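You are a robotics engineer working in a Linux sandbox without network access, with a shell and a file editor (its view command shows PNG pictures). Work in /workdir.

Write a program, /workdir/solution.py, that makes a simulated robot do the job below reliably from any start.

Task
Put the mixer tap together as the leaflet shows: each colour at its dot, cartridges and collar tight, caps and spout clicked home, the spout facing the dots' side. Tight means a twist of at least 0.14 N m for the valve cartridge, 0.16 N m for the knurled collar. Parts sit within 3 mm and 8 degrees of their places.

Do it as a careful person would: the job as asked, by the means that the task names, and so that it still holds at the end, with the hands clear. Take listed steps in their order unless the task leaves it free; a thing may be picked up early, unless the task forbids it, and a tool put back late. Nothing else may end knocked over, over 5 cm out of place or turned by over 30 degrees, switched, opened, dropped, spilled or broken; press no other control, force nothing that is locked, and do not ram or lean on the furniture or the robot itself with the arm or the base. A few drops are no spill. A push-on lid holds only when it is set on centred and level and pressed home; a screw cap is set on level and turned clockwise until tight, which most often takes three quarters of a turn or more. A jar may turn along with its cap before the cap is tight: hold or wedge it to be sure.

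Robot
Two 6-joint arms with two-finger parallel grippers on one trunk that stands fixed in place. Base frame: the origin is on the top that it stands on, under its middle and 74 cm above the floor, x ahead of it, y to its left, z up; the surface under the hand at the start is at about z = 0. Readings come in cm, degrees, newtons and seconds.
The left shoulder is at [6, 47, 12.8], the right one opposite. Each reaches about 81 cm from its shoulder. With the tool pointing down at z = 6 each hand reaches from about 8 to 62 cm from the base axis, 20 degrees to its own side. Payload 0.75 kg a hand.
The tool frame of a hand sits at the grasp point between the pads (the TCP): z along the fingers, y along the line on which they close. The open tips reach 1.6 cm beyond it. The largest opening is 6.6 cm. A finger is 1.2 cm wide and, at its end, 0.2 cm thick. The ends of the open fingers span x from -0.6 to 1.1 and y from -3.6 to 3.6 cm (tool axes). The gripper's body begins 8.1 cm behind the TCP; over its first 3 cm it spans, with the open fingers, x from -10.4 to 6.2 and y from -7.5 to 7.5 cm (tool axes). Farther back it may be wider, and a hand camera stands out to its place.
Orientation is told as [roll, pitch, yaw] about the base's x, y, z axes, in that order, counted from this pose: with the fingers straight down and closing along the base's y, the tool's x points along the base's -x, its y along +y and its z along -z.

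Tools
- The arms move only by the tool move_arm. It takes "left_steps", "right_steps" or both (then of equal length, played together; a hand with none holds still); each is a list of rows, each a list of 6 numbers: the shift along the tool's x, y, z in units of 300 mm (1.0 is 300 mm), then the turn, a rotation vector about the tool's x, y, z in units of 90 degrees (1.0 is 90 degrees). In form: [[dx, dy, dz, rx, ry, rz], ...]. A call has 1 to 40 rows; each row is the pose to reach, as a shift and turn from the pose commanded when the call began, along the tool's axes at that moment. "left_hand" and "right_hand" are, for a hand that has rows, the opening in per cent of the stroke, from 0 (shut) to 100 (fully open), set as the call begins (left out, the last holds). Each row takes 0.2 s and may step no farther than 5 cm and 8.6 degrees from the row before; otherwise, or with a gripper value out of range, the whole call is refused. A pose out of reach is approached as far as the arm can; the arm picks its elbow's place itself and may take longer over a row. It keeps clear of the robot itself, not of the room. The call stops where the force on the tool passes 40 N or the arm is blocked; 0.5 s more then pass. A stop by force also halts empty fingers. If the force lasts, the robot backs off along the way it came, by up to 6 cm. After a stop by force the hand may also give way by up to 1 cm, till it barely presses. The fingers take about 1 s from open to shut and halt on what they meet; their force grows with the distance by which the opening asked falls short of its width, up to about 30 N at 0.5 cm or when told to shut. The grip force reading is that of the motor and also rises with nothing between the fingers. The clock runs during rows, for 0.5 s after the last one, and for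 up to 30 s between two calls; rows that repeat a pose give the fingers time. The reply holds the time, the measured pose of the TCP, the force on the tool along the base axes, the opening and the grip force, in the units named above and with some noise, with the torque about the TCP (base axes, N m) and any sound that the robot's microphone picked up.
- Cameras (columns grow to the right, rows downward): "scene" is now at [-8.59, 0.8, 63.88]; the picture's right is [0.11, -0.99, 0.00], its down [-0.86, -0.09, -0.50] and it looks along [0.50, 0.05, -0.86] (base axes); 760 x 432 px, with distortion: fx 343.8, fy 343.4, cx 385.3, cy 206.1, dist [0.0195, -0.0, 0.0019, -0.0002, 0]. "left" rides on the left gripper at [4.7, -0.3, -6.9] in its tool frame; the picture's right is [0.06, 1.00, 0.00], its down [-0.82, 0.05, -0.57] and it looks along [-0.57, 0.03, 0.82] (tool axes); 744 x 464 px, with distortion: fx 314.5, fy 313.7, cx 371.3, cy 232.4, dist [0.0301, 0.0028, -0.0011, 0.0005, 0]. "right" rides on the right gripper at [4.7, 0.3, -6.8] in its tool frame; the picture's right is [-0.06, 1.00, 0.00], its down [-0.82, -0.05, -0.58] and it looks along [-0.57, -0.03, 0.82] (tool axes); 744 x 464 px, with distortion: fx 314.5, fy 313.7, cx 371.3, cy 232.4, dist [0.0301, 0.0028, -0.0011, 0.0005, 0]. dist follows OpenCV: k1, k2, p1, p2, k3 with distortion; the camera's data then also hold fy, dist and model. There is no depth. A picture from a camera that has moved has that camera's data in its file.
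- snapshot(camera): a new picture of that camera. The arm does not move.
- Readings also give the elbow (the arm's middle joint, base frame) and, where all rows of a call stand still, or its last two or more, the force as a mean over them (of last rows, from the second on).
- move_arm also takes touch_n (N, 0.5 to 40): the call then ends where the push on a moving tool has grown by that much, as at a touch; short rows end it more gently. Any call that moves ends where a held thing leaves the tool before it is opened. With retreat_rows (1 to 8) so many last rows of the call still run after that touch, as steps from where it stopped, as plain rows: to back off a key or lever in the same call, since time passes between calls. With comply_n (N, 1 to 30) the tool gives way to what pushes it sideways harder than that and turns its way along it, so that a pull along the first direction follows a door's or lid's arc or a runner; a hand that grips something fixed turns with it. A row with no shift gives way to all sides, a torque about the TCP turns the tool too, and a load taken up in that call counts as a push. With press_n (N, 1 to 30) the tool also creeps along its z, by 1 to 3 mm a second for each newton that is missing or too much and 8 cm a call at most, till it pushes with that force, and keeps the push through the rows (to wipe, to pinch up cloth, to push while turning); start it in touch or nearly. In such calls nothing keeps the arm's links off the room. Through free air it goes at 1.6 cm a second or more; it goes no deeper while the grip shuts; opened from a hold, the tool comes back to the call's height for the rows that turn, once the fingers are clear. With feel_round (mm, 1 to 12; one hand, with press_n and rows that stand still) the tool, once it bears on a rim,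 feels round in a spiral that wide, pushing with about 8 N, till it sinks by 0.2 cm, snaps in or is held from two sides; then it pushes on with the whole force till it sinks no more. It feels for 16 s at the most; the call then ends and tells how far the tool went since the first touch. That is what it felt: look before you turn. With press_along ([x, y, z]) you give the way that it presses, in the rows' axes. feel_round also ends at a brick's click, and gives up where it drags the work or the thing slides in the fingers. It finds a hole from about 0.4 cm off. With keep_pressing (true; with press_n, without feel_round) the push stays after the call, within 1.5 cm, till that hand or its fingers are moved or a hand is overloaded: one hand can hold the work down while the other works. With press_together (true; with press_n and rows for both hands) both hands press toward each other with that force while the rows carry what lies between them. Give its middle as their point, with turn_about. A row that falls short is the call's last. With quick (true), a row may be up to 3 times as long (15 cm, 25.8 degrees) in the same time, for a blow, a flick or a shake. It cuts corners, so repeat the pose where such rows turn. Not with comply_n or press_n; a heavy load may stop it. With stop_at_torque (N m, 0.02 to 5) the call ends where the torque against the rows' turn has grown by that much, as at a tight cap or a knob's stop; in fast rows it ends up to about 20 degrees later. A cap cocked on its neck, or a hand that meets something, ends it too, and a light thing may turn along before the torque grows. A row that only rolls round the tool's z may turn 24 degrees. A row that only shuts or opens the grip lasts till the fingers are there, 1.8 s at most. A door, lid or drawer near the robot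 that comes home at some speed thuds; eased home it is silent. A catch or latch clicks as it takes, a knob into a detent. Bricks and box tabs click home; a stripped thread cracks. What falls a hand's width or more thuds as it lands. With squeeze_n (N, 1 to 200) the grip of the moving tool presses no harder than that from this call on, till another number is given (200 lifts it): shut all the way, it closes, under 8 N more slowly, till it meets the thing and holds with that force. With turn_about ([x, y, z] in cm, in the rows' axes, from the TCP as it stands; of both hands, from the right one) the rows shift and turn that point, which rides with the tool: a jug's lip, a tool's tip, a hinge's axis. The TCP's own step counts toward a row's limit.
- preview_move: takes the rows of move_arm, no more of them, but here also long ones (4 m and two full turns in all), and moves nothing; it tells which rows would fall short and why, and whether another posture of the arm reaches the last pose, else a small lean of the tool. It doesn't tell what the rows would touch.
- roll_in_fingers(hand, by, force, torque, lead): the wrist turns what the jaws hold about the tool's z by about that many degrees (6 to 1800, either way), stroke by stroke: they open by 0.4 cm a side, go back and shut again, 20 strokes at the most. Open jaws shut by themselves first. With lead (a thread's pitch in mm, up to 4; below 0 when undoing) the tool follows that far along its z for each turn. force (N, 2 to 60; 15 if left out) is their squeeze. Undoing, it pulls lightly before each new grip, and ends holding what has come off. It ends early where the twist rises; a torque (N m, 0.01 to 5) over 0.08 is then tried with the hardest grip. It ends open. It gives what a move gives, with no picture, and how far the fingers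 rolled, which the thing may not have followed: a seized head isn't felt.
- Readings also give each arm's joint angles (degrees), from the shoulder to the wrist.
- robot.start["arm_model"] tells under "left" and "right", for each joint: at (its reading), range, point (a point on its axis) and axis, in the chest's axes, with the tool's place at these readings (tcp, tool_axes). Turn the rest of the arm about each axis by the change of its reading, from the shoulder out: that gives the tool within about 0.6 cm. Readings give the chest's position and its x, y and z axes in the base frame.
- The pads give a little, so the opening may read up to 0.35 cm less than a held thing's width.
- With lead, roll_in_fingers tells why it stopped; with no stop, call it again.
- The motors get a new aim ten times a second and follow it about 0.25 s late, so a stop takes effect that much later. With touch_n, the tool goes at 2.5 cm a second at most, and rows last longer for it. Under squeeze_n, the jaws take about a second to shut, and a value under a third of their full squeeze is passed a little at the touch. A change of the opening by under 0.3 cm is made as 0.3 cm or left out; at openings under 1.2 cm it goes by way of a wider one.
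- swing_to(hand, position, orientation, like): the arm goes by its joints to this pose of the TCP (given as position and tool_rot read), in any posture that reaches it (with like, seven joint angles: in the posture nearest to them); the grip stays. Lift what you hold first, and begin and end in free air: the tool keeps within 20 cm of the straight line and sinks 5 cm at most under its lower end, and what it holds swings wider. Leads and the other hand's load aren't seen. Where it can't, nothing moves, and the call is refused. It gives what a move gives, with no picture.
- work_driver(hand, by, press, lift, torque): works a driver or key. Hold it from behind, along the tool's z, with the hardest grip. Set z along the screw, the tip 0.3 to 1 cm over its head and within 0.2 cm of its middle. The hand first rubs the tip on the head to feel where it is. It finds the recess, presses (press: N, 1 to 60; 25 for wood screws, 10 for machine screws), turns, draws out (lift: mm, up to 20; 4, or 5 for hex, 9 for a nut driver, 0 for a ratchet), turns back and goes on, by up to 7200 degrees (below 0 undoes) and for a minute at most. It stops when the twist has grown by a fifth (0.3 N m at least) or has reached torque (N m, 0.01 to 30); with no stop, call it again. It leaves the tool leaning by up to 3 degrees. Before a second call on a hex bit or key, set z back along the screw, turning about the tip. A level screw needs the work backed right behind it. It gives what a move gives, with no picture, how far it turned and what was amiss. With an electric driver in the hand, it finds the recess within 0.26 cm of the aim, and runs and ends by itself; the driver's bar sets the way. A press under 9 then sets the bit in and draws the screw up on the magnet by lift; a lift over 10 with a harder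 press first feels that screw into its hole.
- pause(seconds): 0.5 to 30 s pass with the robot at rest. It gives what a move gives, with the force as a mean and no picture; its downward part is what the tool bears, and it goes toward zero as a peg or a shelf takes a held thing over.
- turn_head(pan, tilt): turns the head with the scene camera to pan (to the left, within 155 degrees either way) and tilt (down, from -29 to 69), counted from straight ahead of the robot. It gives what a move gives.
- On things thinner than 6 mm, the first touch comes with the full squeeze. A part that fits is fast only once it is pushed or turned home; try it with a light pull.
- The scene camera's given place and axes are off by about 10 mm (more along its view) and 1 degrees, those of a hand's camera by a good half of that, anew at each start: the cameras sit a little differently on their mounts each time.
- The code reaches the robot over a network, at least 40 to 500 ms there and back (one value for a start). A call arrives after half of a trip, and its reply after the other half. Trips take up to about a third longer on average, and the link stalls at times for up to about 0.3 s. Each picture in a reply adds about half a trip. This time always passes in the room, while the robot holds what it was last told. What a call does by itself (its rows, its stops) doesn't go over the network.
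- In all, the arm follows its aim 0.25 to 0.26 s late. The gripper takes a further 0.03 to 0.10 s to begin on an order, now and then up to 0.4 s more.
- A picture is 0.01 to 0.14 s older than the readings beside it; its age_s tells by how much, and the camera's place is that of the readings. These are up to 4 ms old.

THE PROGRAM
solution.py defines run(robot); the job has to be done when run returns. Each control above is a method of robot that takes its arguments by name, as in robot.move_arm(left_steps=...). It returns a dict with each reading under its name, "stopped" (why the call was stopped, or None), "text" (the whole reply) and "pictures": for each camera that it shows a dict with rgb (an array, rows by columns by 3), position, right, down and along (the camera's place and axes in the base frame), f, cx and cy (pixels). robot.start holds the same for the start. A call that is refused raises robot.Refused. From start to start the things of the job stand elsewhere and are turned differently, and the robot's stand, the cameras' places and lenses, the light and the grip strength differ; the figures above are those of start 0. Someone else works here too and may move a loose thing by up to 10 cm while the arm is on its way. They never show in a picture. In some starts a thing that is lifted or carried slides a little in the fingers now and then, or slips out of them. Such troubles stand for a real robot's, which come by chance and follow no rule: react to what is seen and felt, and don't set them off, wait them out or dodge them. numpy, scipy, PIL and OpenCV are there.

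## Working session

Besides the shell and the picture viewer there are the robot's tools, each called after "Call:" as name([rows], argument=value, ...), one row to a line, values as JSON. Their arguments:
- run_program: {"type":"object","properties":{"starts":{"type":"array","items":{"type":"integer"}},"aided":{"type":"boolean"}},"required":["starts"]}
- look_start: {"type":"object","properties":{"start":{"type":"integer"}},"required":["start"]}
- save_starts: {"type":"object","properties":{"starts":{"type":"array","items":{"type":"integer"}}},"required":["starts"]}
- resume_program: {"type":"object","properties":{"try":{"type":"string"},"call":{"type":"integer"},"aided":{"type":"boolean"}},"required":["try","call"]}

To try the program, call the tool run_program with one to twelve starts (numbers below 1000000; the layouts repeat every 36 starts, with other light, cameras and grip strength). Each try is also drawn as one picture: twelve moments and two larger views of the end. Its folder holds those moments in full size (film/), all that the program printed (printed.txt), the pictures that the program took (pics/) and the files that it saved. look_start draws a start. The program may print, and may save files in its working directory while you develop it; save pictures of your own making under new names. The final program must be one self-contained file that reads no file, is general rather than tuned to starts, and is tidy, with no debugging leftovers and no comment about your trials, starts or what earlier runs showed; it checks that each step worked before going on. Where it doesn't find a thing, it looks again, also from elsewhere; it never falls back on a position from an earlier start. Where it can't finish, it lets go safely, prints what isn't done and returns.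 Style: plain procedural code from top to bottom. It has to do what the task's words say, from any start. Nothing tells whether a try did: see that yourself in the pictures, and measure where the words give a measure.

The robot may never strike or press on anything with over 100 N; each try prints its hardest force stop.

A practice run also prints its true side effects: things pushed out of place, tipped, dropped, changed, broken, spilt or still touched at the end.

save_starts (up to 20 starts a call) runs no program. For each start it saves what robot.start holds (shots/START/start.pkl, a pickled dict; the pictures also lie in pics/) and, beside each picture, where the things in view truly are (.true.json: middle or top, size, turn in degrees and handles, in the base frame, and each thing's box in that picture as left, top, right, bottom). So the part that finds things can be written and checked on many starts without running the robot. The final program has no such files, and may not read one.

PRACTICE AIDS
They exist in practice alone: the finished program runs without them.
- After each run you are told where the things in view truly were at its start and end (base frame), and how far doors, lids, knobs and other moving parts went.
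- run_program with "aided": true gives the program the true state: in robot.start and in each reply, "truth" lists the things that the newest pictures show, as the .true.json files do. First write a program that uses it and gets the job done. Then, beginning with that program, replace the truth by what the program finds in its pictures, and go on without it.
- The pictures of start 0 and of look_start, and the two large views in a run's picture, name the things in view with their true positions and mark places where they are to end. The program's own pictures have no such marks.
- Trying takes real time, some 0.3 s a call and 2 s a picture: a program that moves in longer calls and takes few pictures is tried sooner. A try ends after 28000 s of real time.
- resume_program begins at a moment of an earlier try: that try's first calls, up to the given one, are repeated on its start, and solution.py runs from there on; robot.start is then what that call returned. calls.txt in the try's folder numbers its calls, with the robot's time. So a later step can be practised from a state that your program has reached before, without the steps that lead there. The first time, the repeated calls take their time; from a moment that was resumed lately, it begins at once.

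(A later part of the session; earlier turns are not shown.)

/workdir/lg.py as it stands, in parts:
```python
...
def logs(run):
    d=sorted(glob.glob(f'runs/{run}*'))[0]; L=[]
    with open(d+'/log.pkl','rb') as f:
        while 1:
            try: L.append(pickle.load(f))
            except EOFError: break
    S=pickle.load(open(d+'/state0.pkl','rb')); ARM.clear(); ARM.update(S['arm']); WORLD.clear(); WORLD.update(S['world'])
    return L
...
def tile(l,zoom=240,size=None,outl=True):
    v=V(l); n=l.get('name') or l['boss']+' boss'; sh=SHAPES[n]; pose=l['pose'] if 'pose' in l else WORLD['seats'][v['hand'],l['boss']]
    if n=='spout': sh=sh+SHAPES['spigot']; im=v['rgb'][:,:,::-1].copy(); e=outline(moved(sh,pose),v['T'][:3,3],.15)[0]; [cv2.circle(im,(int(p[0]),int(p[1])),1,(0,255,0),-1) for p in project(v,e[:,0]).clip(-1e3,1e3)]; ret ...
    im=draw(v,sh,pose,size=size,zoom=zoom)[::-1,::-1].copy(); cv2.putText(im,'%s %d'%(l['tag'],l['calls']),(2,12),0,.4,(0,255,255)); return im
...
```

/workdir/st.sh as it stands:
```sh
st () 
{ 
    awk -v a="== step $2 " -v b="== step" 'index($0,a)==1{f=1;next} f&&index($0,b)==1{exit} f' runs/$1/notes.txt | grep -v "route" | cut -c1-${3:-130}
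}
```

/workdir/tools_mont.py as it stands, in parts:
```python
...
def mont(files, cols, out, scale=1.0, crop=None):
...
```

Call:
run_program(starts=[20,21,22,23,24,25,26,27,28,29,30,31])

```text
start 20: the program ran to its end; ended at 2137 s after 1235 calls; force stops 0; side effects: none; picture: runs/047_start20/film.png
truly, at the start (base frame, cm): seat seal middle [23.0, 10.0, 0.4], turned -101.0 degrees; base ring middle [33.4, 47.7, 0.4], turned -11.0 degrees; valve shroud middle [47.0, 15.2, 1.7], turned -31.0 degrees; cross handle middle [37.5, 27.4, 0.8], turned 87.0 degrees; seat seal middle [49.3, -8.9, 0.4], turned 173.0 degrees; base ring middle [23.7, -12.6, 0.4], turned -56.0 degrees; valve shroud middle [37.2, -23.8, 1.7], turned 151.0 degrees; cross handle middle [17.8, -4.0, 0.8], turned -162.0 degrees; flow strainer middle [13.3, 22.7, 0.4], turned 85.0 degrees; spout bush middle [49.6, -16.0, 0.7], turned -153.0 degrees; spout seal middle [47.6, 8.7, 0.4], turned 28.0 degrees; valve cartridge middle [48.8, 33.4, 1.4], turned -115.0 degrees; index cap middle [9.2, -18.9, 0.6], turned 125.0 degrees; valve cartridge middle [54.4, 40.4, 1.4], turned 146.0 degrees; index cap middle [21.2, 21.2, 0.6], turned 7.0 degrees; knurled collar middle [33.2, 35.7, 0.9], turned -110.0 degrees
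truly, at the end (base frame, cm): base ring middle [34.5, 15.4, 4.8], turned -56.0 degrees; valve shroud middle [34.4, 15.5, 6.9], turned -49.0 degrees; cross handle middle [34.5, 15.5, 9.4], turned 90.0 degrees; base ring middle [34.4, 0.5, 4.8], turned 2.0 degrees; valve shroud middle [34.5, 0.5, 6.9], turned -133.0 degrees; cross handle middle [34.5, 0.5, 9.4], turned -90.0 degrees; index cap middle [34.5, 15.5, 10.9], turned 82.0 degrees; index cap middle [34.5, 0.5, 11.0], turned 23.0 degrees; knurled collar middle [34.5, 8.0, 7.1], turned 161.0 degrees; tap spout middle [30.4, 8.0, 13.2], turned -90.0 degrees

start 21: the program ran to its end; ended at 1970 s after 1177 calls; force stops 1, the hardest at 46 N; side effects: none; picture: runs/047_start21/film.png
truly, at the start (base frame, cm): seat seal middle [9.4, 18.4, 0.4], turned -100.0 degrees; base ring middle [25.1, 35.7, 0.4], turned 78.0 degrees; valve shroud middle [17.6, 65.7, 1.7], turned -79.0 degrees; cross handle middle [15.5, 26.5, 0.8], turned 149.0 degrees; seat seal middle [19.4, -0.4, 0.4], turned 14.0 degrees; base ring middle [14.4, 11.2, 0.4], turned 29.0 degrees; valve shroud middle [10.5, -3.6, 1.7], turned 92.0 degrees; cross handle middle [43.4, 11.3, 0.8], turned -112.0 degrees; flow strainer middle [24.3, 22.6, 0.4], turned -102.0 degrees; spout bush middle [22.8, -13.5, 0.7], turned -95.0 degrees; spout seal middle [49.2, 34.4, 0.4], turned -154.0 degrees; valve cartridge middle [40.0, 35.1, 1.4], turned -95.0 degrees; index cap middle [28.8, -3.0, 0.6], turned -54.0 degrees; valve cartridge middle [36.1, 43.1, 2.9], turned -70.0 degrees; index cap middle [21.1, 50.6, 0.6], turned 116.0 degrees; knurled collar middle [28.4, 45.4, 0.9], turned 149.0 degrees
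truly, at the end (base frame, cm): base ring middle [34.5, 30.6, 4.8], turned 32.0 degrees; valve shroud middle [34.5, 30.5, 6.9], turned -122.0 degrees; cross handle middle [34.5, 30.5, 9.4], turned -180.0 degrees; base ring middle [34.5, 15.6, 4.8], turned -30.0 degrees; valve shroud middle [34.5, 15.6, 6.9], turned 77.0 degrees; cross handle middle [34.5, 15.5, 9.4], turned 179.0 degrees; index cap middle [34.5, 30.5, 10.9], turned -37.0 degrees; index cap middle [34.5, 15.5, 10.9], turned 58.0 degrees; knurled collar middle [34.5, 23.0, 7.1], turned 79.0 degrees; tap spout middle [30.4, 23.1, 13.2], turned -91.0 degrees; mixer tap leaflet middle [62.5, 26.6, 13.3], turned -90.0 degrees

start 22: the program ran to its end; ended at 1305 s after 617 calls; force stops 0; side effects: none; picture: runs/047_start22/film.png
truly, at the start (base frame, cm): seat seal middle [20.4, -0.6, 0.4], turned 33.0 degrees; base ring middle [17.5, 30.5, 0.4], turned -70.0 degrees; valve shroud middle [16.8, 14.8, 1.7], turned 87.0 degrees; cross handle middle [7.1, 8.8, 0.8], turned -3.0 degrees; seat seal middle [37.2, 20.5, 0.4], turned -94.0 degrees; base ring middle [55.6, -9.7, 0.4], turned 113.0 degrees; valve shroud middle [16.1, -10.4, 1.7], turned -85.0 degrees; cross handle middle [15.4, -18.3, 0.8], turned -68.0 degrees; flow strainer middle [14.3, 1.9, 0.4], turned 21.0 degrees; spout bush middle [32.4, -24.3, 0.7], turned -116.0 degrees; spout seal middle [24.7, 53.1, 0.4], turned 98.0 degrees; valve cartridge middle [36.0, 29.4, 1.4], turned -145.0 degrees; index cap middle [26.6, -17.4, 0.6], turned -4.0 degrees; valve cartridge middle [35.7, 40.3, 1.4], turned 105.0 degrees; index cap middle [7.8, 31.3, 0.6], turned 33.0 degrees; knurled collar middle [25.3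, 25.6, 0.9], turned 69.0 degrees
truly, at the end (base frame, cm): base ring middle [29.5, 15.5, 4.8], turned -59.0 degrees; valve shroud middle [9.9, 33.3, 1.9], turned 64.0 degrees; cross handle middle [7.0, 8.7, 0.8], turned -3.0 degrees; base ring middle [29.5, 0.6, 4.8], turned -93.0 degrees; valve shroud middle [16.1, -10.4, 1.7], turned -85.0 degrees; cross handle middle [15.4, -18.3, 0.8], turned -68.0 degrees; flow strainer middle [14.3, 1.9, 0.4], turned 21.0 degrees; spout bush middle [32.4, -24.3, 0.7], turned -116.0 degrees; spout seal middle [24.7, 53.1, 0.4], turned 98.0 degrees; valve cartridge middle [29.5, 15.5, 8.1], turned -47.0 degrees; index cap middle [26.6, -17.4, 0.6], turned -4.0 degrees; valve cartridge middle [29.5, 0.5, 8.1], turned -61.0 degrees; index cap middle [10.5, 36.0, 0.6], turned 54.0 degrees; knurled collar middle [25.3, 25.6, 0.9], turned 69.0 degrees; tap spout middle [40.0, -18.4, 7.7], turned 0.0 degrees; mixer tap leaflet middle [56.7, 17.3, 13.3], turned -91.0 degrees
Not done, from this step on: shroud at the red boss

start 23: the program ran to its end; ended at 2420 s after 1330 calls; force stops 0; side effects: none; picture: runs/047_start23/film.png
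truly, at the start (base frame, cm): seat seal middle [26.3, 26.1, 0.4], turned 137.0 degrees; base ring middle [18.9, 20.7, 0.4], turned 70.0 degrees; valve shroud middle [28.6, 35.4, 1.7], turned 152.0 degrees; cross handle middle [5.1, 15.9, 0.8], turned 85.0 degrees; seat seal middle [9.9, -13.4, 0.4], turned 66.0 degrees; base ring middle [34.1, -9.2, 0.4], turned -15.0 degrees; valve shroud middle [18.1, -24.7, 1.7], turned 55.0 degrees; cross handle middle [26.2, -43.4, 0.8], turned -83.0 degrees; flow strainer middle [22.8, 43.6, 0.4], turned 169.0 degrees; spout bush middle [13.4, -2.6, 0.7], turned -58.0 degrees; spout seal middle [41.8, 30.6, 0.4], turned -113.0 degrees; valve cartridge middle [35.3, 10.2, 1.4], turned 46.0 degrees; index cap middle [18.8, -14.3, 0.6], turned 11.0 degrees; valve cartridge middle [33.6, 44.2, 1.4], turned 84.0 degrees; index cap middle [15.6, 3.6, 0.6], turned -128.0 degrees; knurled collar middle [16.6, 34.1, 0.9], turned -122.0 degrees
truly, at the end (base frame, cm): base ring middle [24.6, 10.5, 4.8], turned 116.0 degrees; valve shroud middle [24.5, 10.6, 6.9], turned 137.0 degrees; cross handle middle [24.5, 10.5, 9.4], turned 1.0 degrees; base ring middle [24.5, -4.6, 4.8], turned -14.0 degrees; valve shroud middle [24.5, -4.5, 6.9], turned 40.0 degrees; cross handle middle [24.5, -4.5, 9.4], turned -90.0 degrees; index cap middle [24.5, 10.5, 10.9], turned 71.0 degrees; index cap middle [24.5, -4.5, 11.0], turned -16.0 degrees; knurled collar middle [24.5, 3.0, 7.1], turned 150.0 degrees; tap spout middle [20.4, 3.1, 13.2], turned -92.0 degrees

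start 24: the program ran to its end; ended at 2476 s after 1235 calls; force stops 0; side effects: none; picture: runs/047_start24/film.png
truly, at the start (base frame, cm): seat seal middle [45.7, 2.0, 0.4], turned 80.0 degrees; base ring middle [60.4, 32.8, 0.4], turned -89.0 degrees; valve shroud middle [46.2, 9.9, 1.7], turned 32.0 degrees; cross handle middle [28.5, 43.1, 0.8], turned -43.0 degrees; seat seal middle [44.5, -2.3, 0.4], turned 129.0 degrees; base ring middle [25.7, -20.4, 0.4], turned -53.0 degrees; valve shroud middle [25.6, -12.0, 1.7], turned 11.0 degrees; cross handle middle [46.3, -35.3, 0.8], turned 79.0 degrees; flow strainer middle [18.7, -12.1, 0.4], turned -48.0 degrees; spout bush middle [20.3, -29.3, 0.7], turned -59.0 degrees; spout seal middle [11.9, 3.9, 0.4], turned 103.0 degrees; valve cartridge middle [48.9, 21.6, 1.4], turned -178.0 degrees; index cap middle [44.5, -10.1, 0.6], turned 89.0 degrees; valve cartridge middle [54.9, 40.3, 1.4], turned 147.0 degrees; index cap middle [34.1, 34.3, 0.6], turned 25.0 degrees; knurled collar middle [38.3, 40.9, 0.9], turned 95.0 degrees
truly, at the end (base frame, cm): base ring middle [34.5, 10.5, 4.8], turned 166.0 degrees; valve shroud middle [34.5, 10.4, 6.9], turned 33.0 degrees; cross handle middle [34.5, 10.5, 9.4], turned -89.0 degrees; base ring middle [34.5, -4.6, 4.8], turned -66.0 degrees; valve shroud middle [34.6, -4.5, 6.9], turned -1.0 degrees; cross handle middle [34.5, -4.5, 9.4], turned -179.0 degrees; index cap middle [34.5, 10.5, 10.9], turned -89.0 degrees; index cap middle [34.5, -4.5, 10.9], turned -172.0 degrees; knurled collar middle [34.5, 3.0, 7.1], turned 44.0 degrees; tap spout middle [30.4, 3.1, 13.2], turned -92.0 degrees

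start 25: the program ran to its end; ended at 2762 s after 1323 calls; force stops 1, the hardest at 41 N; side effects: none; picture: runs/047_start25/film.png
truly, at the start (base frame, cm): seat seal middle [13.4, 22.4, 0.4], turned 83.0 degrees; base ring middle [9.1, 0.8, 0.4], turned 44.0 degrees; valve shroud middle [50.7, 26.1, 1.7], turned -12.0 degrees; cross handle middle [10.3, 11.6, 0.8], turned 1.0 degrees; seat seal middle [10.6, -12.4, 0.4], turned 108.0 degrees; base ring middle [22.8, -38.7, 0.4], turned -149.0 degrees; valve shroud middle [34.4, -25.3, 1.7], turned 12.0 degrees; cross handle middle [17.6, -6.3, 0.8], turned 103.0 degrees; flow strainer middle [31.0, 17.1, 0.4], turned -108.0 degrees; spout bush middle [10.3, -19.1, 0.7], turned 167.0 degrees; spout seal middle [2.9, 24.7, 0.4], turned -75.0 degrees; valve cartridge middle [50.5, 18.2, 1.4], turned -57.0 degrees; index cap middle [23.5, -29.0, 0.6], turned 71.0 degrees; valve cartridge middle [44.1, 30.1, 1.4], turned -120.0 degrees; index cap middle [22.6, 12.6, 0.6], turned 37.0 degrees; knurled collar middle [21.1, 32.6, 0.9], turned 66.0 degrees
truly, at the end (base frame, cm): base ring middle [29.5, 5.5, 4.8], turned -30.0 degrees; valve shroud middle [29.5, 5.6, 6.9], turned -12.0 degrees; cross handle middle [29.5, 5.5, 9.4], turned 0.0 degrees; base ring middle [29.5, -9.4, 4.8], turned -134.0 degrees; valve shroud middle [29.5, -9.5, 6.9], turned -91.0 degrees; cross handle middle [29.5, -9.5, 9.4], turned 91.0 degrees; spout seal middle [29.5, -2.0, 7.0], turned -131.0 degrees; index cap middle [29.5, 5.5, 10.9], turned 99.0 degrees; index cap middle [29.5, -9.5, 10.9], turned 53.0 degrees; knurled collar middle [29.5, -2.0, 7.1], turned -24.0 degrees; tap spout middle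 [25.4, -2.3, 13.2], turned -86.0 degrees; mixer tap leaflet middle [55.2, -11.3, 13.3], turned -85.0 degrees

start 26: the program ran to its end; ended at 1986 s after 1130 calls; force stops 0; side effects: none; picture: runs/047_start26/film.png
truly, at the start (base frame, cm): seat seal middle [23.7, 50.9, 0.4], turned -31.0 degrees; base ring middle [23.5, 40.9, 0.4], turned 91.0 degrees; valve shroud middle [45.9, 35.5, 1.7], turned -97.0 degrees; cross handle middle [40.5, 11.6, 0.8], turned 122.0 degrees; seat seal middle [20.4, 7.4, 0.4], turned 101.0 degrees; base ring middle [20.7, -21.1, 0.4], turned -170.0 degrees; valve shroud middle [7.0, -31.1, 1.7], turned 68.0 degrees; cross handle middle [15.6, -6.1, 0.8], turned 140.0 degrees; flow strainer middle [42.5, 23.7, 0.4], turned 152.0 degrees; spout bush middle [29.0, -15.0, 0.7], turned -172.0 degrees; spout seal middle [51.1, 42.9, 0.4], turned 60.0 degrees; valve cartridge middle [35.9, 33.3, 1.4], turned -109.0 degrees; index cap middle [14.7, 1.1, 0.6], turned 102.0 degrees; valve cartridge middle [41.2, 43.8, 1.4], turned -42.0 degrees; index cap middle [29.6, 29.3, 0.6], turned 124.0 degrees; knurled collar middle [30.3, 36.4, 0.9], turned 114.0 degrees
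truly, at the end (base frame, cm): base ring middle [29.5, 15.6, 4.8], turned 60.0 degrees; valve shroud middle [29.5, 15.5, 6.9], turned -157.0 degrees; cross handle middle [29.4, 15.5, 9.4], turned 90.0 degrees; base ring middle [29.6, 0.5, 4.8], turned 175.0 degrees; valve shroud middle [29.5, 0.4, 6.9], turned 85.0 degrees; cross handle middle [29.5, 0.5, 9.4], turned 0.0 degrees; index cap middle [29.5, 15.5, 10.9], turned -168.0 degrees; index cap middle [29.5, 0.5, 11.0], turned 122.0 degrees; knurled collar middle [29.5, 8.0, 7.1], turned 42.0 degrees; tap spout middle [25.4, 8.1, 13.2], turned -92.0 degrees

start 27: the program ran to its end; ended at 2969 s after 1394 calls; force stops 0; side effects: none; picture: runs/047_start27/film.png
truly, at the start (base frame, cm): seat seal middle [38.7, 0.5, 0.4], turned -16.0 degrees; base ring middle [39.1, 41.1, 0.4], turned -158.0 degrees; valve shroud middle [54.4, 35.3, 1.7], turned 93.0 degrees; cross handle middle [51.1, 23.0, 0.8], turned 88.0 degrees; seat seal middle [45.4, -35.7, 0.4], turned -26.0 degrees; base ring middle [20.7, -27.6, 0.4], turned 32.0 degrees; valve shroud middle [14.1, 3.5, 1.7], turned 29.0 degrees; cross handle middle [3.5, -21.2, 0.8], turned -153.0 degrees; flow strainer middle [5.3, -11.9, 0.4], turned 175.0 degrees; spout bush middle [37.0, -6.3, 0.7], turned 179.0 degrees; spout seal middle [13.9, 22.2, 0.4], turned 151.0 degrees; valve cartridge middle [31.4, 16.7, 2.9], turned -62.0 degrees; index cap middle [14.4, -20.6, 0.6], turned 86.0 degrees; valve cartridge middle [32.1, 32.2, 2.9], turned -89.0 degrees; index cap middle [7.0, 7.1, 0.6], turned -146.0 degrees; knurled collar middle [23.0, 25.4, 0.9], turned -35.0 degrees
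truly, at the end (base frame, cm): base ring middle [29.6, 5.5, 4.8], turned 173.0 degrees; valve shroud middle [29.6, 5.5, 6.9], turned 141.0 degrees; cross handle middle [29.5, 5.5, 9.4], turned -1.0 degrees; base ring middle [29.4, -9.5, 4.8], turned 17.0 degrees; valve shroud middle [29.6, -9.5, 6.9], turned -61.0 degrees; cross handle middle [29.6, -9.5, 9.4], turned -91.0 degrees; spout seal middle [29.6, -2.0, 7.0], turned -150.0 degrees; index cap middle [29.5, 5.5, 10.9], turned -58.0 degrees; index cap middle [29.5, -9.5, 10.9], turned -117.0 degrees; knurled collar middle [29.5, -2.0, 7.1], turned -88.0 degrees; tap spout middle [25.4, -2.0, 13.2], turned -90.0 degrees

start 28: the program ran to its end; ended at 2264 s after 1181 calls; force stops 0; side effects: none; picture: runs/047_start28/film.png
truly, at the start (base frame, cm): seat seal middle [6.3, -5.9, 0.4], turned 73.0 degrees; base ring middle [23.9, 48.6, 0.4], turned -94.0 degrees; valve shroud middle [10.2, 0.4, 1.7], turned 64.0 degrees; cross handle middle [21.3, 37.5, 0.8], turned 24.0 degrees; seat seal middle [47.5, -20.3, 0.4], turned -175.0 degrees; base ring middle [27.6, -17.6, 0.4], turned -49.0 degrees; valve shroud middle [18.2, 5.9, 1.7], turned -32.0 degrees; cross handle middle [39.8, -6.7, 0.8], turned -126.0 degrees; flow strainer middle [15.5, 22.3, 0.4], turned 152.0 degrees; spout bush middle [29.0, -39.2, 0.7], turned 49.0 degrees; spout seal middle [31.2, 44.1, 0.4], turned 103.0 degrees; valve cartridge middle [39.5, 7.6, 1.4], turned -29.0 degrees; index cap middle [17.9, -2.4, 0.6], turned 52.0 degrees; valve cartridge middle [35.7, 31.5, 1.4], turned -108.0 degrees; index cap middle [0.2, 13.4, 0.6], turned 56.0 degrees; knurled collar middle [29.4, 33.5,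 0.9], turned 78.0 degrees
truly, at the end (base frame, cm): base ring middle [29.4, 15.5, 4.8], turned -115.0 degrees; valve shroud middle [29.5, 0.4, 6.9], turned 123.0 degrees; cross handle middle [29.5, 15.5, 9.4], turned 0.0 degrees; base ring middle [29.5, 0.4, 4.8], turned -63.0 degrees; valve shroud middle [29.5, 15.5, 6.9], turned -79.0 degrees; cross handle middle [29.5, 0.5, 9.4], turned -180.0 degrees; index cap middle [29.5, 15.5, 10.9], turned 148.0 degrees; index cap middle [29.5, 0.5, 10.9], turned 56.0 degrees; knurled collar middle [29.5, 8.0, 7.1], turned 2.0 degrees; tap spout middle [25.4, 8.1, 13.2], turned -91.0 degrees

start 29: the program ran to its end; ended at 2609 s after 1405 calls; force stops 0; side effects: none; picture: runs/047_start29/film.png
truly, at the start (base frame, cm): seat seal middle [17.4, 10.2, 0.4], turned -82.0 degrees; base ring middle [11.0, 29.9, 0.4], turned -163.0 degrees; valve shroud middle [47.1, -3.3, 1.7], turned -42.0 degrees; cross handle middle [28.6, 25.4, 0.8], turned -51.0 degrees; seat seal middle [23.3, -6.2, 0.4], turned 68.0 degrees; base ring middle [24.7, 1.2, 0.4], turned -108.0 degrees; valve shroud middle [52.3, -26.4, 1.7], turned 167.0 degrees; cross handle middle [30.3, -23.2, 0.8], turned -69.0 degrees; flow strainer middle [20.4, 24.3, 0.4], turned 136.0 degrees; spout bush middle [44.2, -10.5, 0.7], turned -149.0 degrees; spout seal middle [43.8, 9.4, 0.4], turned -173.0 degrees; valve cartridge middle [49.5, 19.4, 1.4], turned -19.0 degrees; index cap middle [26.9, -16.4, 0.6], turned -2.0 degrees; valve cartridge middle [48.4, 34.6, 1.4], turned -112.0 degrees; index cap middle [24.3, 14.6, 0.6], turned -174.0 degrees; knurled collar middle [29.9, 34.5, 0.9], turned -151.0 degrees
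truly, at the end (base frame, cm): base ring middle [34.4, 10.6, 4.8], turned -161.0 degrees; valve shroud middle [34.4, 10.5, 6.9], turned 19.0 degrees; cross handle middle [34.5, 10.5, 9.4], turned -90.0 degrees; base ring middle [34.5, -4.6, 4.8], turned -82.0 degrees; valve shroud middle [34.5, -4.5, 6.9], turned -123.0 degrees; cross handle middle [34.5, -4.5, 9.4], turned -90.0 degrees; index cap middle [34.5, 10.5, 10.9], turned -1.0 degrees; index cap middle [34.5, -4.5, 10.9], turned 177.0 degrees; knurled collar middle [34.5, 3.0, 7.1], turned 166.0 degrees; tap spout middle [30.4, 3.1, 13.2], turned -91.0 degrees

start 30: the program ran to its end; ended at 2505 s after 1305 calls; force stops 0; side effects: none; picture: runs/047_start30/film.png
truly, at the start (base frame, cm): seat seal middle [18.1, 26.0, 0.4], turned 0.0 degrees; base ring middle [22.8, 12.8, 0.4], turned -163.0 degrees; valve shroud middle [15.1, 9.3, 1.7], turned 76.0 degrees; cross handle middle [22.5, 49.5, 0.8], turned 69.0 degrees; seat seal middle [42.9, 16.0, 0.4], turned -97.0 degrees; base ring middle [15.7, -22.9, 0.4], turned 134.0 degrees; valve shroud middle [27.8, -31.6, 1.7], turned -66.0 degrees; cross handle middle [29.1, -16.5, 0.8], turned 102.0 degrees; flow strainer middle [31.9, 20.4, 0.4], turned 4.0 degrees; spout bush middle [21.5, -0.2, 0.7], turned 39.0 degrees; spout seal middle [47.7, -5.5, 0.4], turned 129.0 degrees; valve cartridge middle [55.2, 29.5, 1.4], turned 168.0 degrees; index cap middle [37.0, -17.9, 0.6], turned 117.0 degrees; valve cartridge middle [54.7, 37.0, 1.4], turned -150.0 degrees; index cap middle [21.7, 23.9, 0.6], turned 171.0 degrees; knurled collar middle [32.8, 42.9, 0.9], turned -15.0 degrees
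truly, at the end (base frame, cm): base ring middle [34.5, 10.4, 4.8], turned -148.0 degrees; valve shroud middle [34.5, 10.5, 6.9], turned 45.0 degrees; cross handle middle [34.5, 10.4, 9.4], turned 0.0 degrees; base ring middle [34.4, -4.6, 4.8], turned 119.0 degrees; valve shroud middle [34.5, -4.6, 6.9], turned -52.0 degrees; cross handle middle [34.6, -4.5, 9.4], turned 180.0 degrees; index cap middle [34.5, 10.5, 10.9], turned -158.0 degrees; index cap middle [34.5, -4.5, 10.9], turned 83.0 degrees; knurled collar middle [34.5, 3.0, 7.1], turned -60.0 degrees; tap spout middle [30.4, 3.1, 13.2], turned -91.0 degrees

start 31: the program ran to its end; ended at 2203 s after 1099 calls; force stops 0; side effects: none; picture: runs/047_start31/film.png
truly, at the start (base frame, cm): seat seal middle [44.4, 39.9, 0.4], turned 88.0 degrees; base ring middle [14.3, 13.4, 0.4], turned -162.0 degrees; valve shroud middle [22.0, 15.3, 1.7], turned 15.0 degrees; cross handle middle [37.2, 20.8, 0.8], turned -151.0 degrees; seat seal middle [24.2, -10.6, 0.4], turned 112.0 degrees; base ring middle [26.4, -31.8, 0.4], turned 148.0 degrees; valve shroud middle [14.7, 1.1, 1.7], turned -109.0 degrees; cross handle middle [28.4, -22.4, 0.8], turned -83.0 degrees; flow strainer middle [28.2, 29.1, 0.4], turned -43.0 degrees; spout bush middle [12.2, -14.8, 0.7], turned -109.0 degrees; spout seal middle [43.3, -7.0, 0.4], turned 6.0 degrees; valve cartridge middle [48.9, 28.7, 1.4], turned 76.0 degrees; index cap middle [34.9, -20.1, 0.6], turned -96.0 degrees; valve cartridge middle [53.9, 32.0, 1.4], turned -62.0 degrees; index cap middle [18.3, 23.2, 0.6], turned 48.0 degrees; knurled collar middle [36.2, 29.8, 0.9], turned 118.0 degrees
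truly, at the end (base frame, cm): base ring middle [14.3, 13.4, 0.4], turned -162.0 degrees; valve shroud middle [22.0, 15.3, 1.7], turned 15.0 degrees; cross handle middle [37.2, 20.8, 0.8], turned -151.0 degrees; seat seal middle [34.6, -9.4, 5.3], turned 116.0 degrees; base ring middle [26.4, -31.8, 0.4], turned 148.0 degrees; valve shroud middle [14.7, 1.1, 1.7], turned -109.0 degrees; cross handle middle [28.4, -22.4, 0.8], turned -83.0 degrees; flow strainer middle [28.2, 29.1, 0.4], turned -43.0 degrees; spout bush middle [12.2, -14.8, 0.7], turned -109.0 degrees; spout seal middle [43.3, -7.0, 0.4], turned 6.0 degrees; valve cartridge middle [34.5, 5.5, 8.1], turned -73.0 degrees; index cap middle [34.9, -20.1, 0.6], turned -96.0 degrees; valve cartridge middle [18.1, -29.1, 2.9], turned -18.0 degrees; index cap middle [18.3, 23.2, 0.6], turned 48.0 degrees; knurled collar middle [36.2, 29.8, 0.9], turned 118.0 degrees; tap spout middle [45.0, -28.5, 7.7], turned 0.0 degrees
Not done, from this step on: blue cartridge at the blue boss
```

```bash
cd /workdir; cp solution.py tmp/sol047.py; cp -r src tmp/src047; python3 an.py 047 | cut -c1-420; . ./st.sh; echo; st 047_start22 6 140; echo; st 047_start31 1 140;  st 047_start31 3 140 | head -60
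```

```text
047_start20  17 calls 1234 cpu 168 | 0:seeal FAILED1,found again1 | 2:redge relay2 | 5:baing FAILED1,found again1,shift[-0.4  0.   0. ] | 7:shoud pecks1 | 9:hadle pecks1 | 11:blcap pecks1 | 12:stner pecks2 | 
047_start21  17 calls 1174 cpu 143 | 2:redge relay2 | 12:stner pecks13 | 14:speal STOP1 | 
047_start22  99 calls 616 cpu 142 | 2:redge relay2 | 6:shoud STOP1,thud2 | Not done, from this step on: shroud at the red boss
047_start23  17 calls 1329 cpu 185 | 0:seeal pecks15 | 2:redge relay2 | 3:bldge FAILED1,found again1,relay3 | 12:stner pecks5 | 
047_start24  17 calls 1234 cpu 137 | 11:blcap pecks3 | 12:stner pecks6 | 
047_start25  17 calls 1322 cpu 172 | 0:seeal pecks3,shift[0.3 0.  0. ] | 2:redge relay2,turned1215 | 3:bldge relay2 | 11:blcap pecks1 | 14:speal STOP1 | 
047_start26  17 calls 1129 cpu 150 | 3:bldge relay2 | 12:stner FAILED1,found again1 | 15:colar turned1200 | 16:spout pecks1 | 
047_start27  17 calls 1393 cpu 223 | 6:shoud pecks3 | 8:hadle pecks1 | 10:recap pecks4,FAILED2,relay2,shift[-0.6  0.  -0.3] | 
047_start28  17 calls 1180 cpu 156 | 0:seeal pecks2,FAILED1,found again1 | 2:redge relay2 | 3:bldge turned1245 | 9:hadle FAILED1 | 12:stner pecks1 | 
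047_start29  17 calls 1404 cpu 190 | 2:redge FAILED1,STOP3,found again3,relay7 | 3:bldge relay2,turned1215 | 7:shoud pecks2,STOP2,found again2,thud2 | 9:hadle pecks2 | 11:blcap pecks1 | 
047_start30  17 calls 1304 cpu 159 | 4:baing FAILED1,found again1 | 10:recap pecks3,FAILED1,found again1,relay2 | 13:buush pecks4 | 14:speal pecks1 | 15:colar pecks6 | 
047_start31  99 calls 1098 cpu 225 | 2:redge turned1230 | 3:bldge FAILED3,found again3,relay11,turned1800,turned1800,turned1800 | Not done, from this step on: blue cartridge at the blue boss

shroud red left [16.66 14.98] cost 0.3 head -45 pitch 0 w 4.0 
  locate [-0.13 -0.03  0.  ] 0.53
  locate [0.02 0.02 0.  ] 0.50
  at [ 0.14  0.09 -0.03]
  shut 3.72
   ['heard: thud'] call 543
  DROPPED shroud [16.5  15.3  13.03] 0.26 543
STOP left ["left joints allow a turn about the tool's z of: [200.0, -150.0]", 'heard: thud', 'stopped in row 7 (left hand): the held thing l

seat seal blue right [ 24.16 -10.98] cost 0.0 head 60 pitch 0 w 1.8 
  locate [0.03 0.   0.  ] 0.81
  locate [0.   0.02 0.  ] 0.80
  at [ 0.1  -0.04  0.11]
  shut 1.71
  in hand [0. 0. 0.] 1.01 w 1.71 
  down 6.04 [0. 0.] [0.03 0.03 0.08] [-0.06 -0.06  0.  ] [-2.4 -1.9 -1. ] 0.0
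  last 
  placed 
  tamp [0.07 0.02 0.67] [-4.6 -5.7  5.3] 0.03 0.62 0.65 0.67
  in place 0.46 caught 0.55 [0.08 0.   0.84] 
blue cartridge blue left [52.81 33.94] cost 14.2 head -64 pitch 5 w 2.7 ('relay', array([22.69, 19.35,  1.35]))
  locate [0.03 0.13 0.  ] 0.46
  locate [ 0.02 -0.02  0.  ] 0.46
  at [-0.    0.07 -0.05]
  shut 2.59
  in hand [0. 0. 0.] 1.05 w 2.59 
blue cartridge blue left [22.69 19.35] cost 6.9 head 30 pitch 35 w 2.7 ('relay', array([ 18., -20.,   0.]))
  locate [-0.07  0.03  0.  ] 0.45
  locate [ 0.02 -0.02  0.  ] 0.42
  at [-0.03  0.01 -0.  ]
  shut 2.59
  in hand [0. 0. 0.] 1.10 w 2.59 
blue cartridge blue right [ 18. -20.] cost 0.0 head 60 pitch 0 w 2.7 
  locate [0.04 0.13 0.  ] 0.69
  locate [-0.02  0.    0.  ] 0.64
  at [ 0.13 -0.01 -0.03]
  shut 2.59
  in hand [0. 0. 0.] 1.02 w 2.59 
  down 5.85 [0. 0.] [-0.01 -0.05  0.06] [ 0.01 -0.03  0.04] [-1.9 -1.1 -2.2] 0.04
  down [0.05 0.06 0.04] [ 5.6  4.8 -0.4] 0.04
  last 
  placed 
  screwed 1800 w2.62 z0.10 0.07 w2.59 z0.05 -0.01 w2.59 z0.12 0.05 w2.59 z0.07 0.04 w2.59 z0.06 0.02 w2.59 z0.08 0.03 w2.55 z0.10 0.04 w2.55
  placed 
blue cartridge blue right [34.38 -9.98] cost 4.3 head 15 pitch 0 w 2.7 ('relay', array([ 18. , -29.6,   0. ]))
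  locate [-0.81 -0.1   0.  ] 0.19
  locate [ 0.06 -0.02  0.  ] 0.11
  FAILED [ 33.56 -10.07   9.6 ] 
  found again [-14.16  -7.41  -4.67]
blue cartridge blue right [ 19.41 -17.49] cost 14.1 head 33 pitch -0 w 2.7 ('relay', array([ 38.65, -41.71,   1.35]))
  locate [ 0.05 -0.07  0.  ] 0.35
  locate [ 0.09 -0.04  0.  ] 0.29
  at [ 0.06 -0.05  0.07]
  shut 2.59
  in hand [0. 0. 0.] 1.05 w 2.59 
blue cartridge blue right [ 38.65 -41.71] cost 6.8 head -60 pitch -50 w 2.7 ('relay', array([ 18. , -29.6,   0. ]))
  locate [-0.09  0.82  0.  ] 0.33
  locate [0.02 0.03 0.  ] 0.27
  at [ 0.09 -0.11  0.05]
  shut 2.59
  in hand [0. 0. 0.] 0.74 w 2.59 
blue cartridge blue right [ 18.  -29.6] cost 0.0 head 60 pitch 0 w 2.7 
  locate [0.18 0.62 0.  ] 0.68
  locate [-0.04  0.02  0.  ] 0.67
  at [0.11 0.   0.03]
  shut 2.59
  in hand [0. 0. 0.] 1.06 w 2.59 
  down 5.85 [0. 0.] [ 0.02 -0.    0.03] [-0.01 -0.04  0.  ] [1.5 1.8 0.1] 0.0
  down [0.04 0.05 0.08] [-0.7 -1.2 -1.8] 0.08
  last 
  placed 
  screwed 1800 w0.00 z-0.06 0.01 w0.00 z0.09 -0.02 w0.00 z0.04 -0.01 w0.00 z0.02 -0.02 w0.00 z-0.01 0.01 w0.00 z0.08 0.05 w0.07 z0.01 -0.01 
  placed 
blue cartridge blue right [34.38 -9.98] cost 4.3 head 15 pitch 0 w 2.7 ('relay', array([ 18. , -29.6,   0. ]))
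  locate [-0.83 -0.23  0.  ] 0.18
  locate [0.06 0.08 0.  ] 0.11
  FAILED [ 33.48 -10.27   9.51] 
  found again [-15.21  -0.56  -4.67]
blue cartridge blue right [ 18.33 -10.77] cost 13.9 head 138 pitch -5 w 2.7 ('relay', array([ 18.95, -22.51,   1.35]))
  locate [0. 0. 0.] 0.55
```

```bash
cd /workdir; . ./st.sh; st 047_start21 14 170; st 047_start25 14 170; st 047_start21 12 140 | grep -v "in hand"; st 047_start23 0 140 | grep -v "in hand"; grep -h "tamp\|in place.*caught" runs/047*/notes.txt | grep -A1 "tamp.* 0\.0[0-9] " | grep -v "^--" | paste - - | sed 's/\[[^]]*\] \[[^]]*\]//' | cut -c1-100
```

```text
spout seal middle left [49.   34.44] cost 0.3 head -90 pitch 0 w 2.5 
  locate [0.03 0.1  0.  ] 0.76
  locate [0.02 0.   0.  ] 0.74
  at [-0.02  0.06 -0.06]
  shut 1.71
  in hand [0. 0. 0.] 0.96 w 1.71 
  down 7.08 [0. 0.] [-0.01 -0.02 -0.02] [-0.15 -0.05 -0.02] [-1.2  0.2 -0.8] -0.02
  last 
STOP left ["left joints allow a turn about the tool's z of: [160.0, -180.0]", 'stops so far: 1, the hardest at 46 N', 'stopped in row 4 (left hand): the force on the tool
  placed 
  tamp [ 0.1  -0.07  0.54] [-2.   2.3 -1.2] 1.71 0.64 0.53 0.54
  in place 0.75 caught 0.61 [0.04 0.   0.65] 
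spout seal middle left [ 3.08 24.54] cost 5.1 head 15 pitch 30 w 2.5 ('relay', array([30. , 20.8,  0. ]))
  locate [-0.1   0.09  0.  ] 0.78
  locate [-0.04  0.02  0.  ] 0.77
  at [-0.03 -0.    0.  ]
  shut 1.62
  in hand [0. 0. 0.] 0.83 w 1.62 
spout seal middle left [30.  20.8] cost 0.0 head -45 pitch 0 w 2.5 
  locate [ 0.16 -0.09  0.  ] 0.76
  locate [ 0.02 -0.02  0.  ] 0.65
  at [ 0.02  0.06 -0.06]
  shut 1.6
  in hand [0. 0. 0.] 0.81 w 1.6 
  down 7.08 [0. 0.] [ 0.03  0.03 -0.04] [ 0.03  0.01 -0.15] [-0.1  0.  -1.3] -0.44 -0.17 -0.13 -0.15
  last 
STOP left ["left joints allow a turn about the tool's z of: [190.0, -150.0]", 'stops so far: 1, the hardest at 41 N', 'stopped in row 6 (left hand): the force on the tool
  placed 
  tamp [-0.1  -0.14  0.33] [ 1.5 -1.1  0.2] 1.98 0.4 0.21 0.33
  in place 0.68 caught 0.53 [0.08 0.12 0.65] 
strainer middle left [24.12 22.6 ] cost 0.0 head -75 pitch 0 w 2.5 
  locate [0.07 0.14 0.  ] 0.67
  locate [-0.04  0.04  0.  ] 0.62
  at [ 0.14 -0.02  0.06]
  shut 2.44
  down 7.03 [0. 0.] [-0.02  0.    0.02] [-0.04  0.02  0.3 ] [-1.2  1.3  7. ] 0.29 0.3 0.3
  down 7.03 [-0.06  0.05] [-0.01 -0.    0.03] [ 0.01 -0.07  0.32] [-2.4  2.8  0.7] 0.32 0.33 0.32
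  down 7.03 [ 0.01 -0.11] [-0.03 -0.06  0.02] [-0.08 -0.    0.33] [-2.5  1.7  3.1] 0.33 0.33 0.33
  down 7.03 [0.08 0.1 ] [-0.03  0.01 -0.  ] [-0.11 -0.12  0.34] [-2.9  1.6  3.3] 0.35 0.34 0.34
  down 7.03 [-0.15 -0.03] [-0.04  0.01  0.03] [ 0.   -0.02  0.32] [-2.5  2.7  0.4] 0.33 0.32 0.32
  down 7.03 [ 0.14 -0.09] [-0.02  0.04 -0.  ] [-0.13  0.    0.33] [-1.5  0.4  6.2] 0.34 0.32 0.33
  down 7.03 [-0.05  0.18] [-0.01 -0.02 -0.02] [-0.05 -0.12  0.31] [-2.3  0.6  5.5] 0.32 0.31 0.31
  down 7.03 [-0.09 -0.18] [ 0.04  0.01 -0.01] [-0.02  0.06  0.34] [-1.2  1.2  4.4] 0.34 0.34 0.34
  down 7.03 [0.2  0.07] [-0.02  0.03 -0.04] [0.01 0.   0.31] [-1.5  1.3  3.9] 0.38 0.38 0.31
  down 7.03 [-0.21  0.09] [-0.03  0.02  0.03] [-0.01 -0.03  0.35] [-1.2 -0.5  1.8] 0.34 0.35 0.35
  down 7.03 [ 0.1  -0.21] [-0.02 -0.01  0.04] [-0.07  0.05  0.31] [0.  2.1 3.6] 0.34 0.31 0.31
  down 7.13 [0.07 0.24] [-0.18  0.15 -0.2 ] [-0.09 -0.03  0.31] [ 1.4 -1.2  0.5] 0.31 0.31 0.31
  down 7.13 [-0.23 -0.13] [-0.08  0.06 -0.08] [-0.03 -0.02  0.33] [-1.6  2.5  1.2] 0.35 0.33 0.33
  down 7.03 [ 0.26 -0.06] [-0.06 -0.    0.02] [-0.12 -0.03  0.31] [-2.1  0.8  1.1] 0.33 0.32 0.31
  last 
  placed 
  in place 0.32 caught 0.44 [-0.08  0.    2.5 ] 
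seat seal red left [25.82 26.53] cost 0.0 head -45 pitch 0 w 1.8 
  locate [-0.02  0.09  0.  ] 0.81
  locate [0.   0.04 0.  ] 0.76
  at [0.13 0.   0.07]
  shut 1.71
  down 6.01 [0. 0.] [ 0.01 -0.05  0.  ] [-0.   -0.08  0.37] [ 0.  -1.5  5.5] 0.37 0.37 0.37
  down 6.01 [-0.06  0.05] [-0.04 -0.03 -0.04] [-0.07 -0.03  0.36] [-1.2  3.9  5.1] 0.36 0.36 0.36
  down 6.01 [ 0.01 -0.11] [-0.01 -0.02 -0.02] [-0.04 -0.01  0.34] [-1.   1.4  3.9] 0.34 0.34 0.34
  down 6.01 [0.08 0.1 ] [-0.    0.04  0.01] [-0.01 -0.05  0.35] [-1.5  2.5  5. ] 0.36 0.35 0.35
  down 6.01 [-0.15 -0.03] [-0.    0.05  0.06] [0.08 0.06 0.37] [-0.2  1.1  4.5] 0.36 0.36 0.37
  down 6.01 [ 0.14 -0.09] [-0.04 -0.   -0.03] [-0.04 -0.06  0.35] [-0.2  1.   2.3] 0.35 0.35 0.35
  down 6.01 [-0.05  0.18] [ 0.02 -0.04  0.03] [ 0.02 -0.02  0.36] [-0.4  2.4  5.2] 0.36 0.36 0.36
  down 6.01 [-0.09 -0.18] [ 0.   -0.04  0.05] [-0.   -0.07  0.36] [-0.4  0.3  4.8] 0.36 0.36 0.36
  down 6.01 [0.2  0.07] [-0.01  0.04  0.05] [0.01 0.01 0.35] [-1.2  1.8  4.4] 0.35 0.36 0.35
  down 6.01 [-0.21  0.09] [0.01 0.03 0.01] [0.03 0.02 0.36] [-0.9  1.4  4.6] 0.36 0.37 0.36
  down 6.01 [ 0.1  -0.21] [ 0.04 -0.   -0.04] [0.04 0.02 0.36] [-1.1  2.3  2.7] 0.37 0.36 0.36
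  down 6.01 [0.07 0.24] [-0.01  0.03  0.02] [-0.01  0.07  0.33] [-2.1  5.4  0.3] 0.34 0.33 0.33
  down 6.11 [-0.23 -0.13] [-0.   -0.03  0.03] [-0.05 -0.02  0.36] [-1.4  4.3  3.2] 0.36 0.36 0.36
  down 6.01 [ 0.26 -0.06] [-0.02 -0.02  0.02] [0.04 0.02 0.36] [-0.9  2.3  2.4] 0.35 0.36 0.36
  down 6.11 [-0.16  0.23] [-0.02 -0.01  0.02] [-0.01  0.04  0.37] [0.  0.7 4.4] 0.37 0.37 0.37
  down 6.11 [-0.04 -0.29] [ 0.01  0.05 -0.03] [ 0.09 -0.07  0.35] [ 0.3 -1.   2.9] 0.36 0.36 0.35
  last 
  placed 
  tamp [0.03 0.02 0.71] [-1.8  4.6 12.5] 0.0 0.71
  in place 0.29 caught 0.32 [ 0.   -0.12  1.25] 
  tamp  0.02 0.25 0.24 0.19	  in place 0.33 caught 0.34 [0.  0.  1.1] 
  tamp  0.0 0.21 0.27 0.28	  in place 0.43 caught 0.33 [0.08 0.16 0.99] 
  tamp  1.97 0.17 0.18 0.2	  in place 0.60 caught 0.51 [0.   0.2  0.65] 
  tamp  0.0 0.15 0.15 0.17	  in place 0.43 caught 0.32 [ 0.2  -0.12  0.65] 
  tamp  0.0 0.41 0.39 0.39	  in place 0.34 caught 0.34 [-0.08  0.08  1.37] 
  tamp  0.0 0.17 0.16 0.15	  in place 0.42 caught 0.40 [0.08 0.08 0.88] 
  tamp  0.0 0.71	  in place 0.29 caught 0.32 [ 0.   -0.12  1.25] 
  tamp  0.05 0.2 0.2 0.21	  in place 0.56 caught 0.37 [ 0.12 -0.08  1.1 ] 
  tamp  1.96 0.34 0.37 0.31	  in place 0.44 caught 0.34 [0.12 0.2  0.84] 
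  tamp  0.0 0.41 0.4 0.4	  in place 0.45 caught 0.45 [0.   0.08 1.44] 
  tamp  0.0 0.39 0.39 0.38	  in place 0.28 caught 0.30 [ 0.08 -0.2   1.22] 
  tamp  0.0 -0.07	  in place 0.50 caught 0.38 [ 0.   -0.08  1.18] 
  tamp  0.06 0.43 0.42 0.42	  in place 0.39 caught 0.40 [ 0.   -0.2   1.06] 
  tamp  0.0 0.27 0.27 0.27	  in place 0.44 caught 0.34 [ 0.   -0.12  1.14] 
  tamp  1.99 0.18 0.18 0.18	  in place 0.47 caught 0.39 [0.   0.2  0.84] 
  tamp  0.0 0.53 0.53 0.53	  in place 0.33 caught 0.33 [ 0.   -0.12  1.14] 
  tamp  0.0 0.18 0.18 0.18	  in place 0.50 caught 0.39 [ 0.   -0.16  1.37] 
  tamp  1.94 0.33 0.33 0.33	  in place 0.53 caught 0.43 [0.   0.04 0.65] 
  tamp  0.0 0.47 0.47 0.47	  in place 0.30 caught 0.32 [ 0.   -0.04  1.44] 
  tamp  0.02 0.4 0.37 0.36	  in place 0.46 caught 0.41 [0.08 0.   1.33] 
  tamp  1.94 0.28 0.27 0.27	  in place 0.72 caught 0.63 [-0.08  0.12  0.65] 
  tamp  0.03 0.37 0.37 0.37	  in place 0.34 caught 0.39 [0.   0.   1.48] 
  tamp  0.0 0.29 0.29 0.29	  in place 0.49 caught 0.41 [0.08 0.   0.91] 
  tamp  1.92 0.16 0.17 0.17	  in place 0.55 caught 0.47 [-0.08  0.2   0.84] 
  tamp  0.03 0.04	  in place 0.48 caught 0.33 [0.12 0.   0.95] 
  tamp  1.88 0.08	  in place 0.35 caught 0.30 [0.08 0.36 0.8 ] 
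  tamp  0.0 0.19 0.19 0.18	  in place 0.46 caught 0.37 [ 0.04 -0.04  0.95] 
  tamp  0.03 0.62 0.65 0.67	  in place 0.46 caught 0.55 [0.08 0.   0.84] 
```

```bash
cd /workdir; cat > t38.py <<'EOF'
from lg import *
ims=[]
for r,n,k in (('047_start31','seat seal',slice(-6,None)),('047_start21','spout seal',slice(-6,None)),('047_start25','spout seal',slice(-6,None))):
    L=[l for l in logs(r) if l.get('name')==n and l['tag'] in ('held','last','placed','in place')][k]
    ims+=[tile(l,size=75) for l in L]
mont(ims,6,'tmp/m.png',1)
EOF
python3 t38.py
```

```text
(no output)
```

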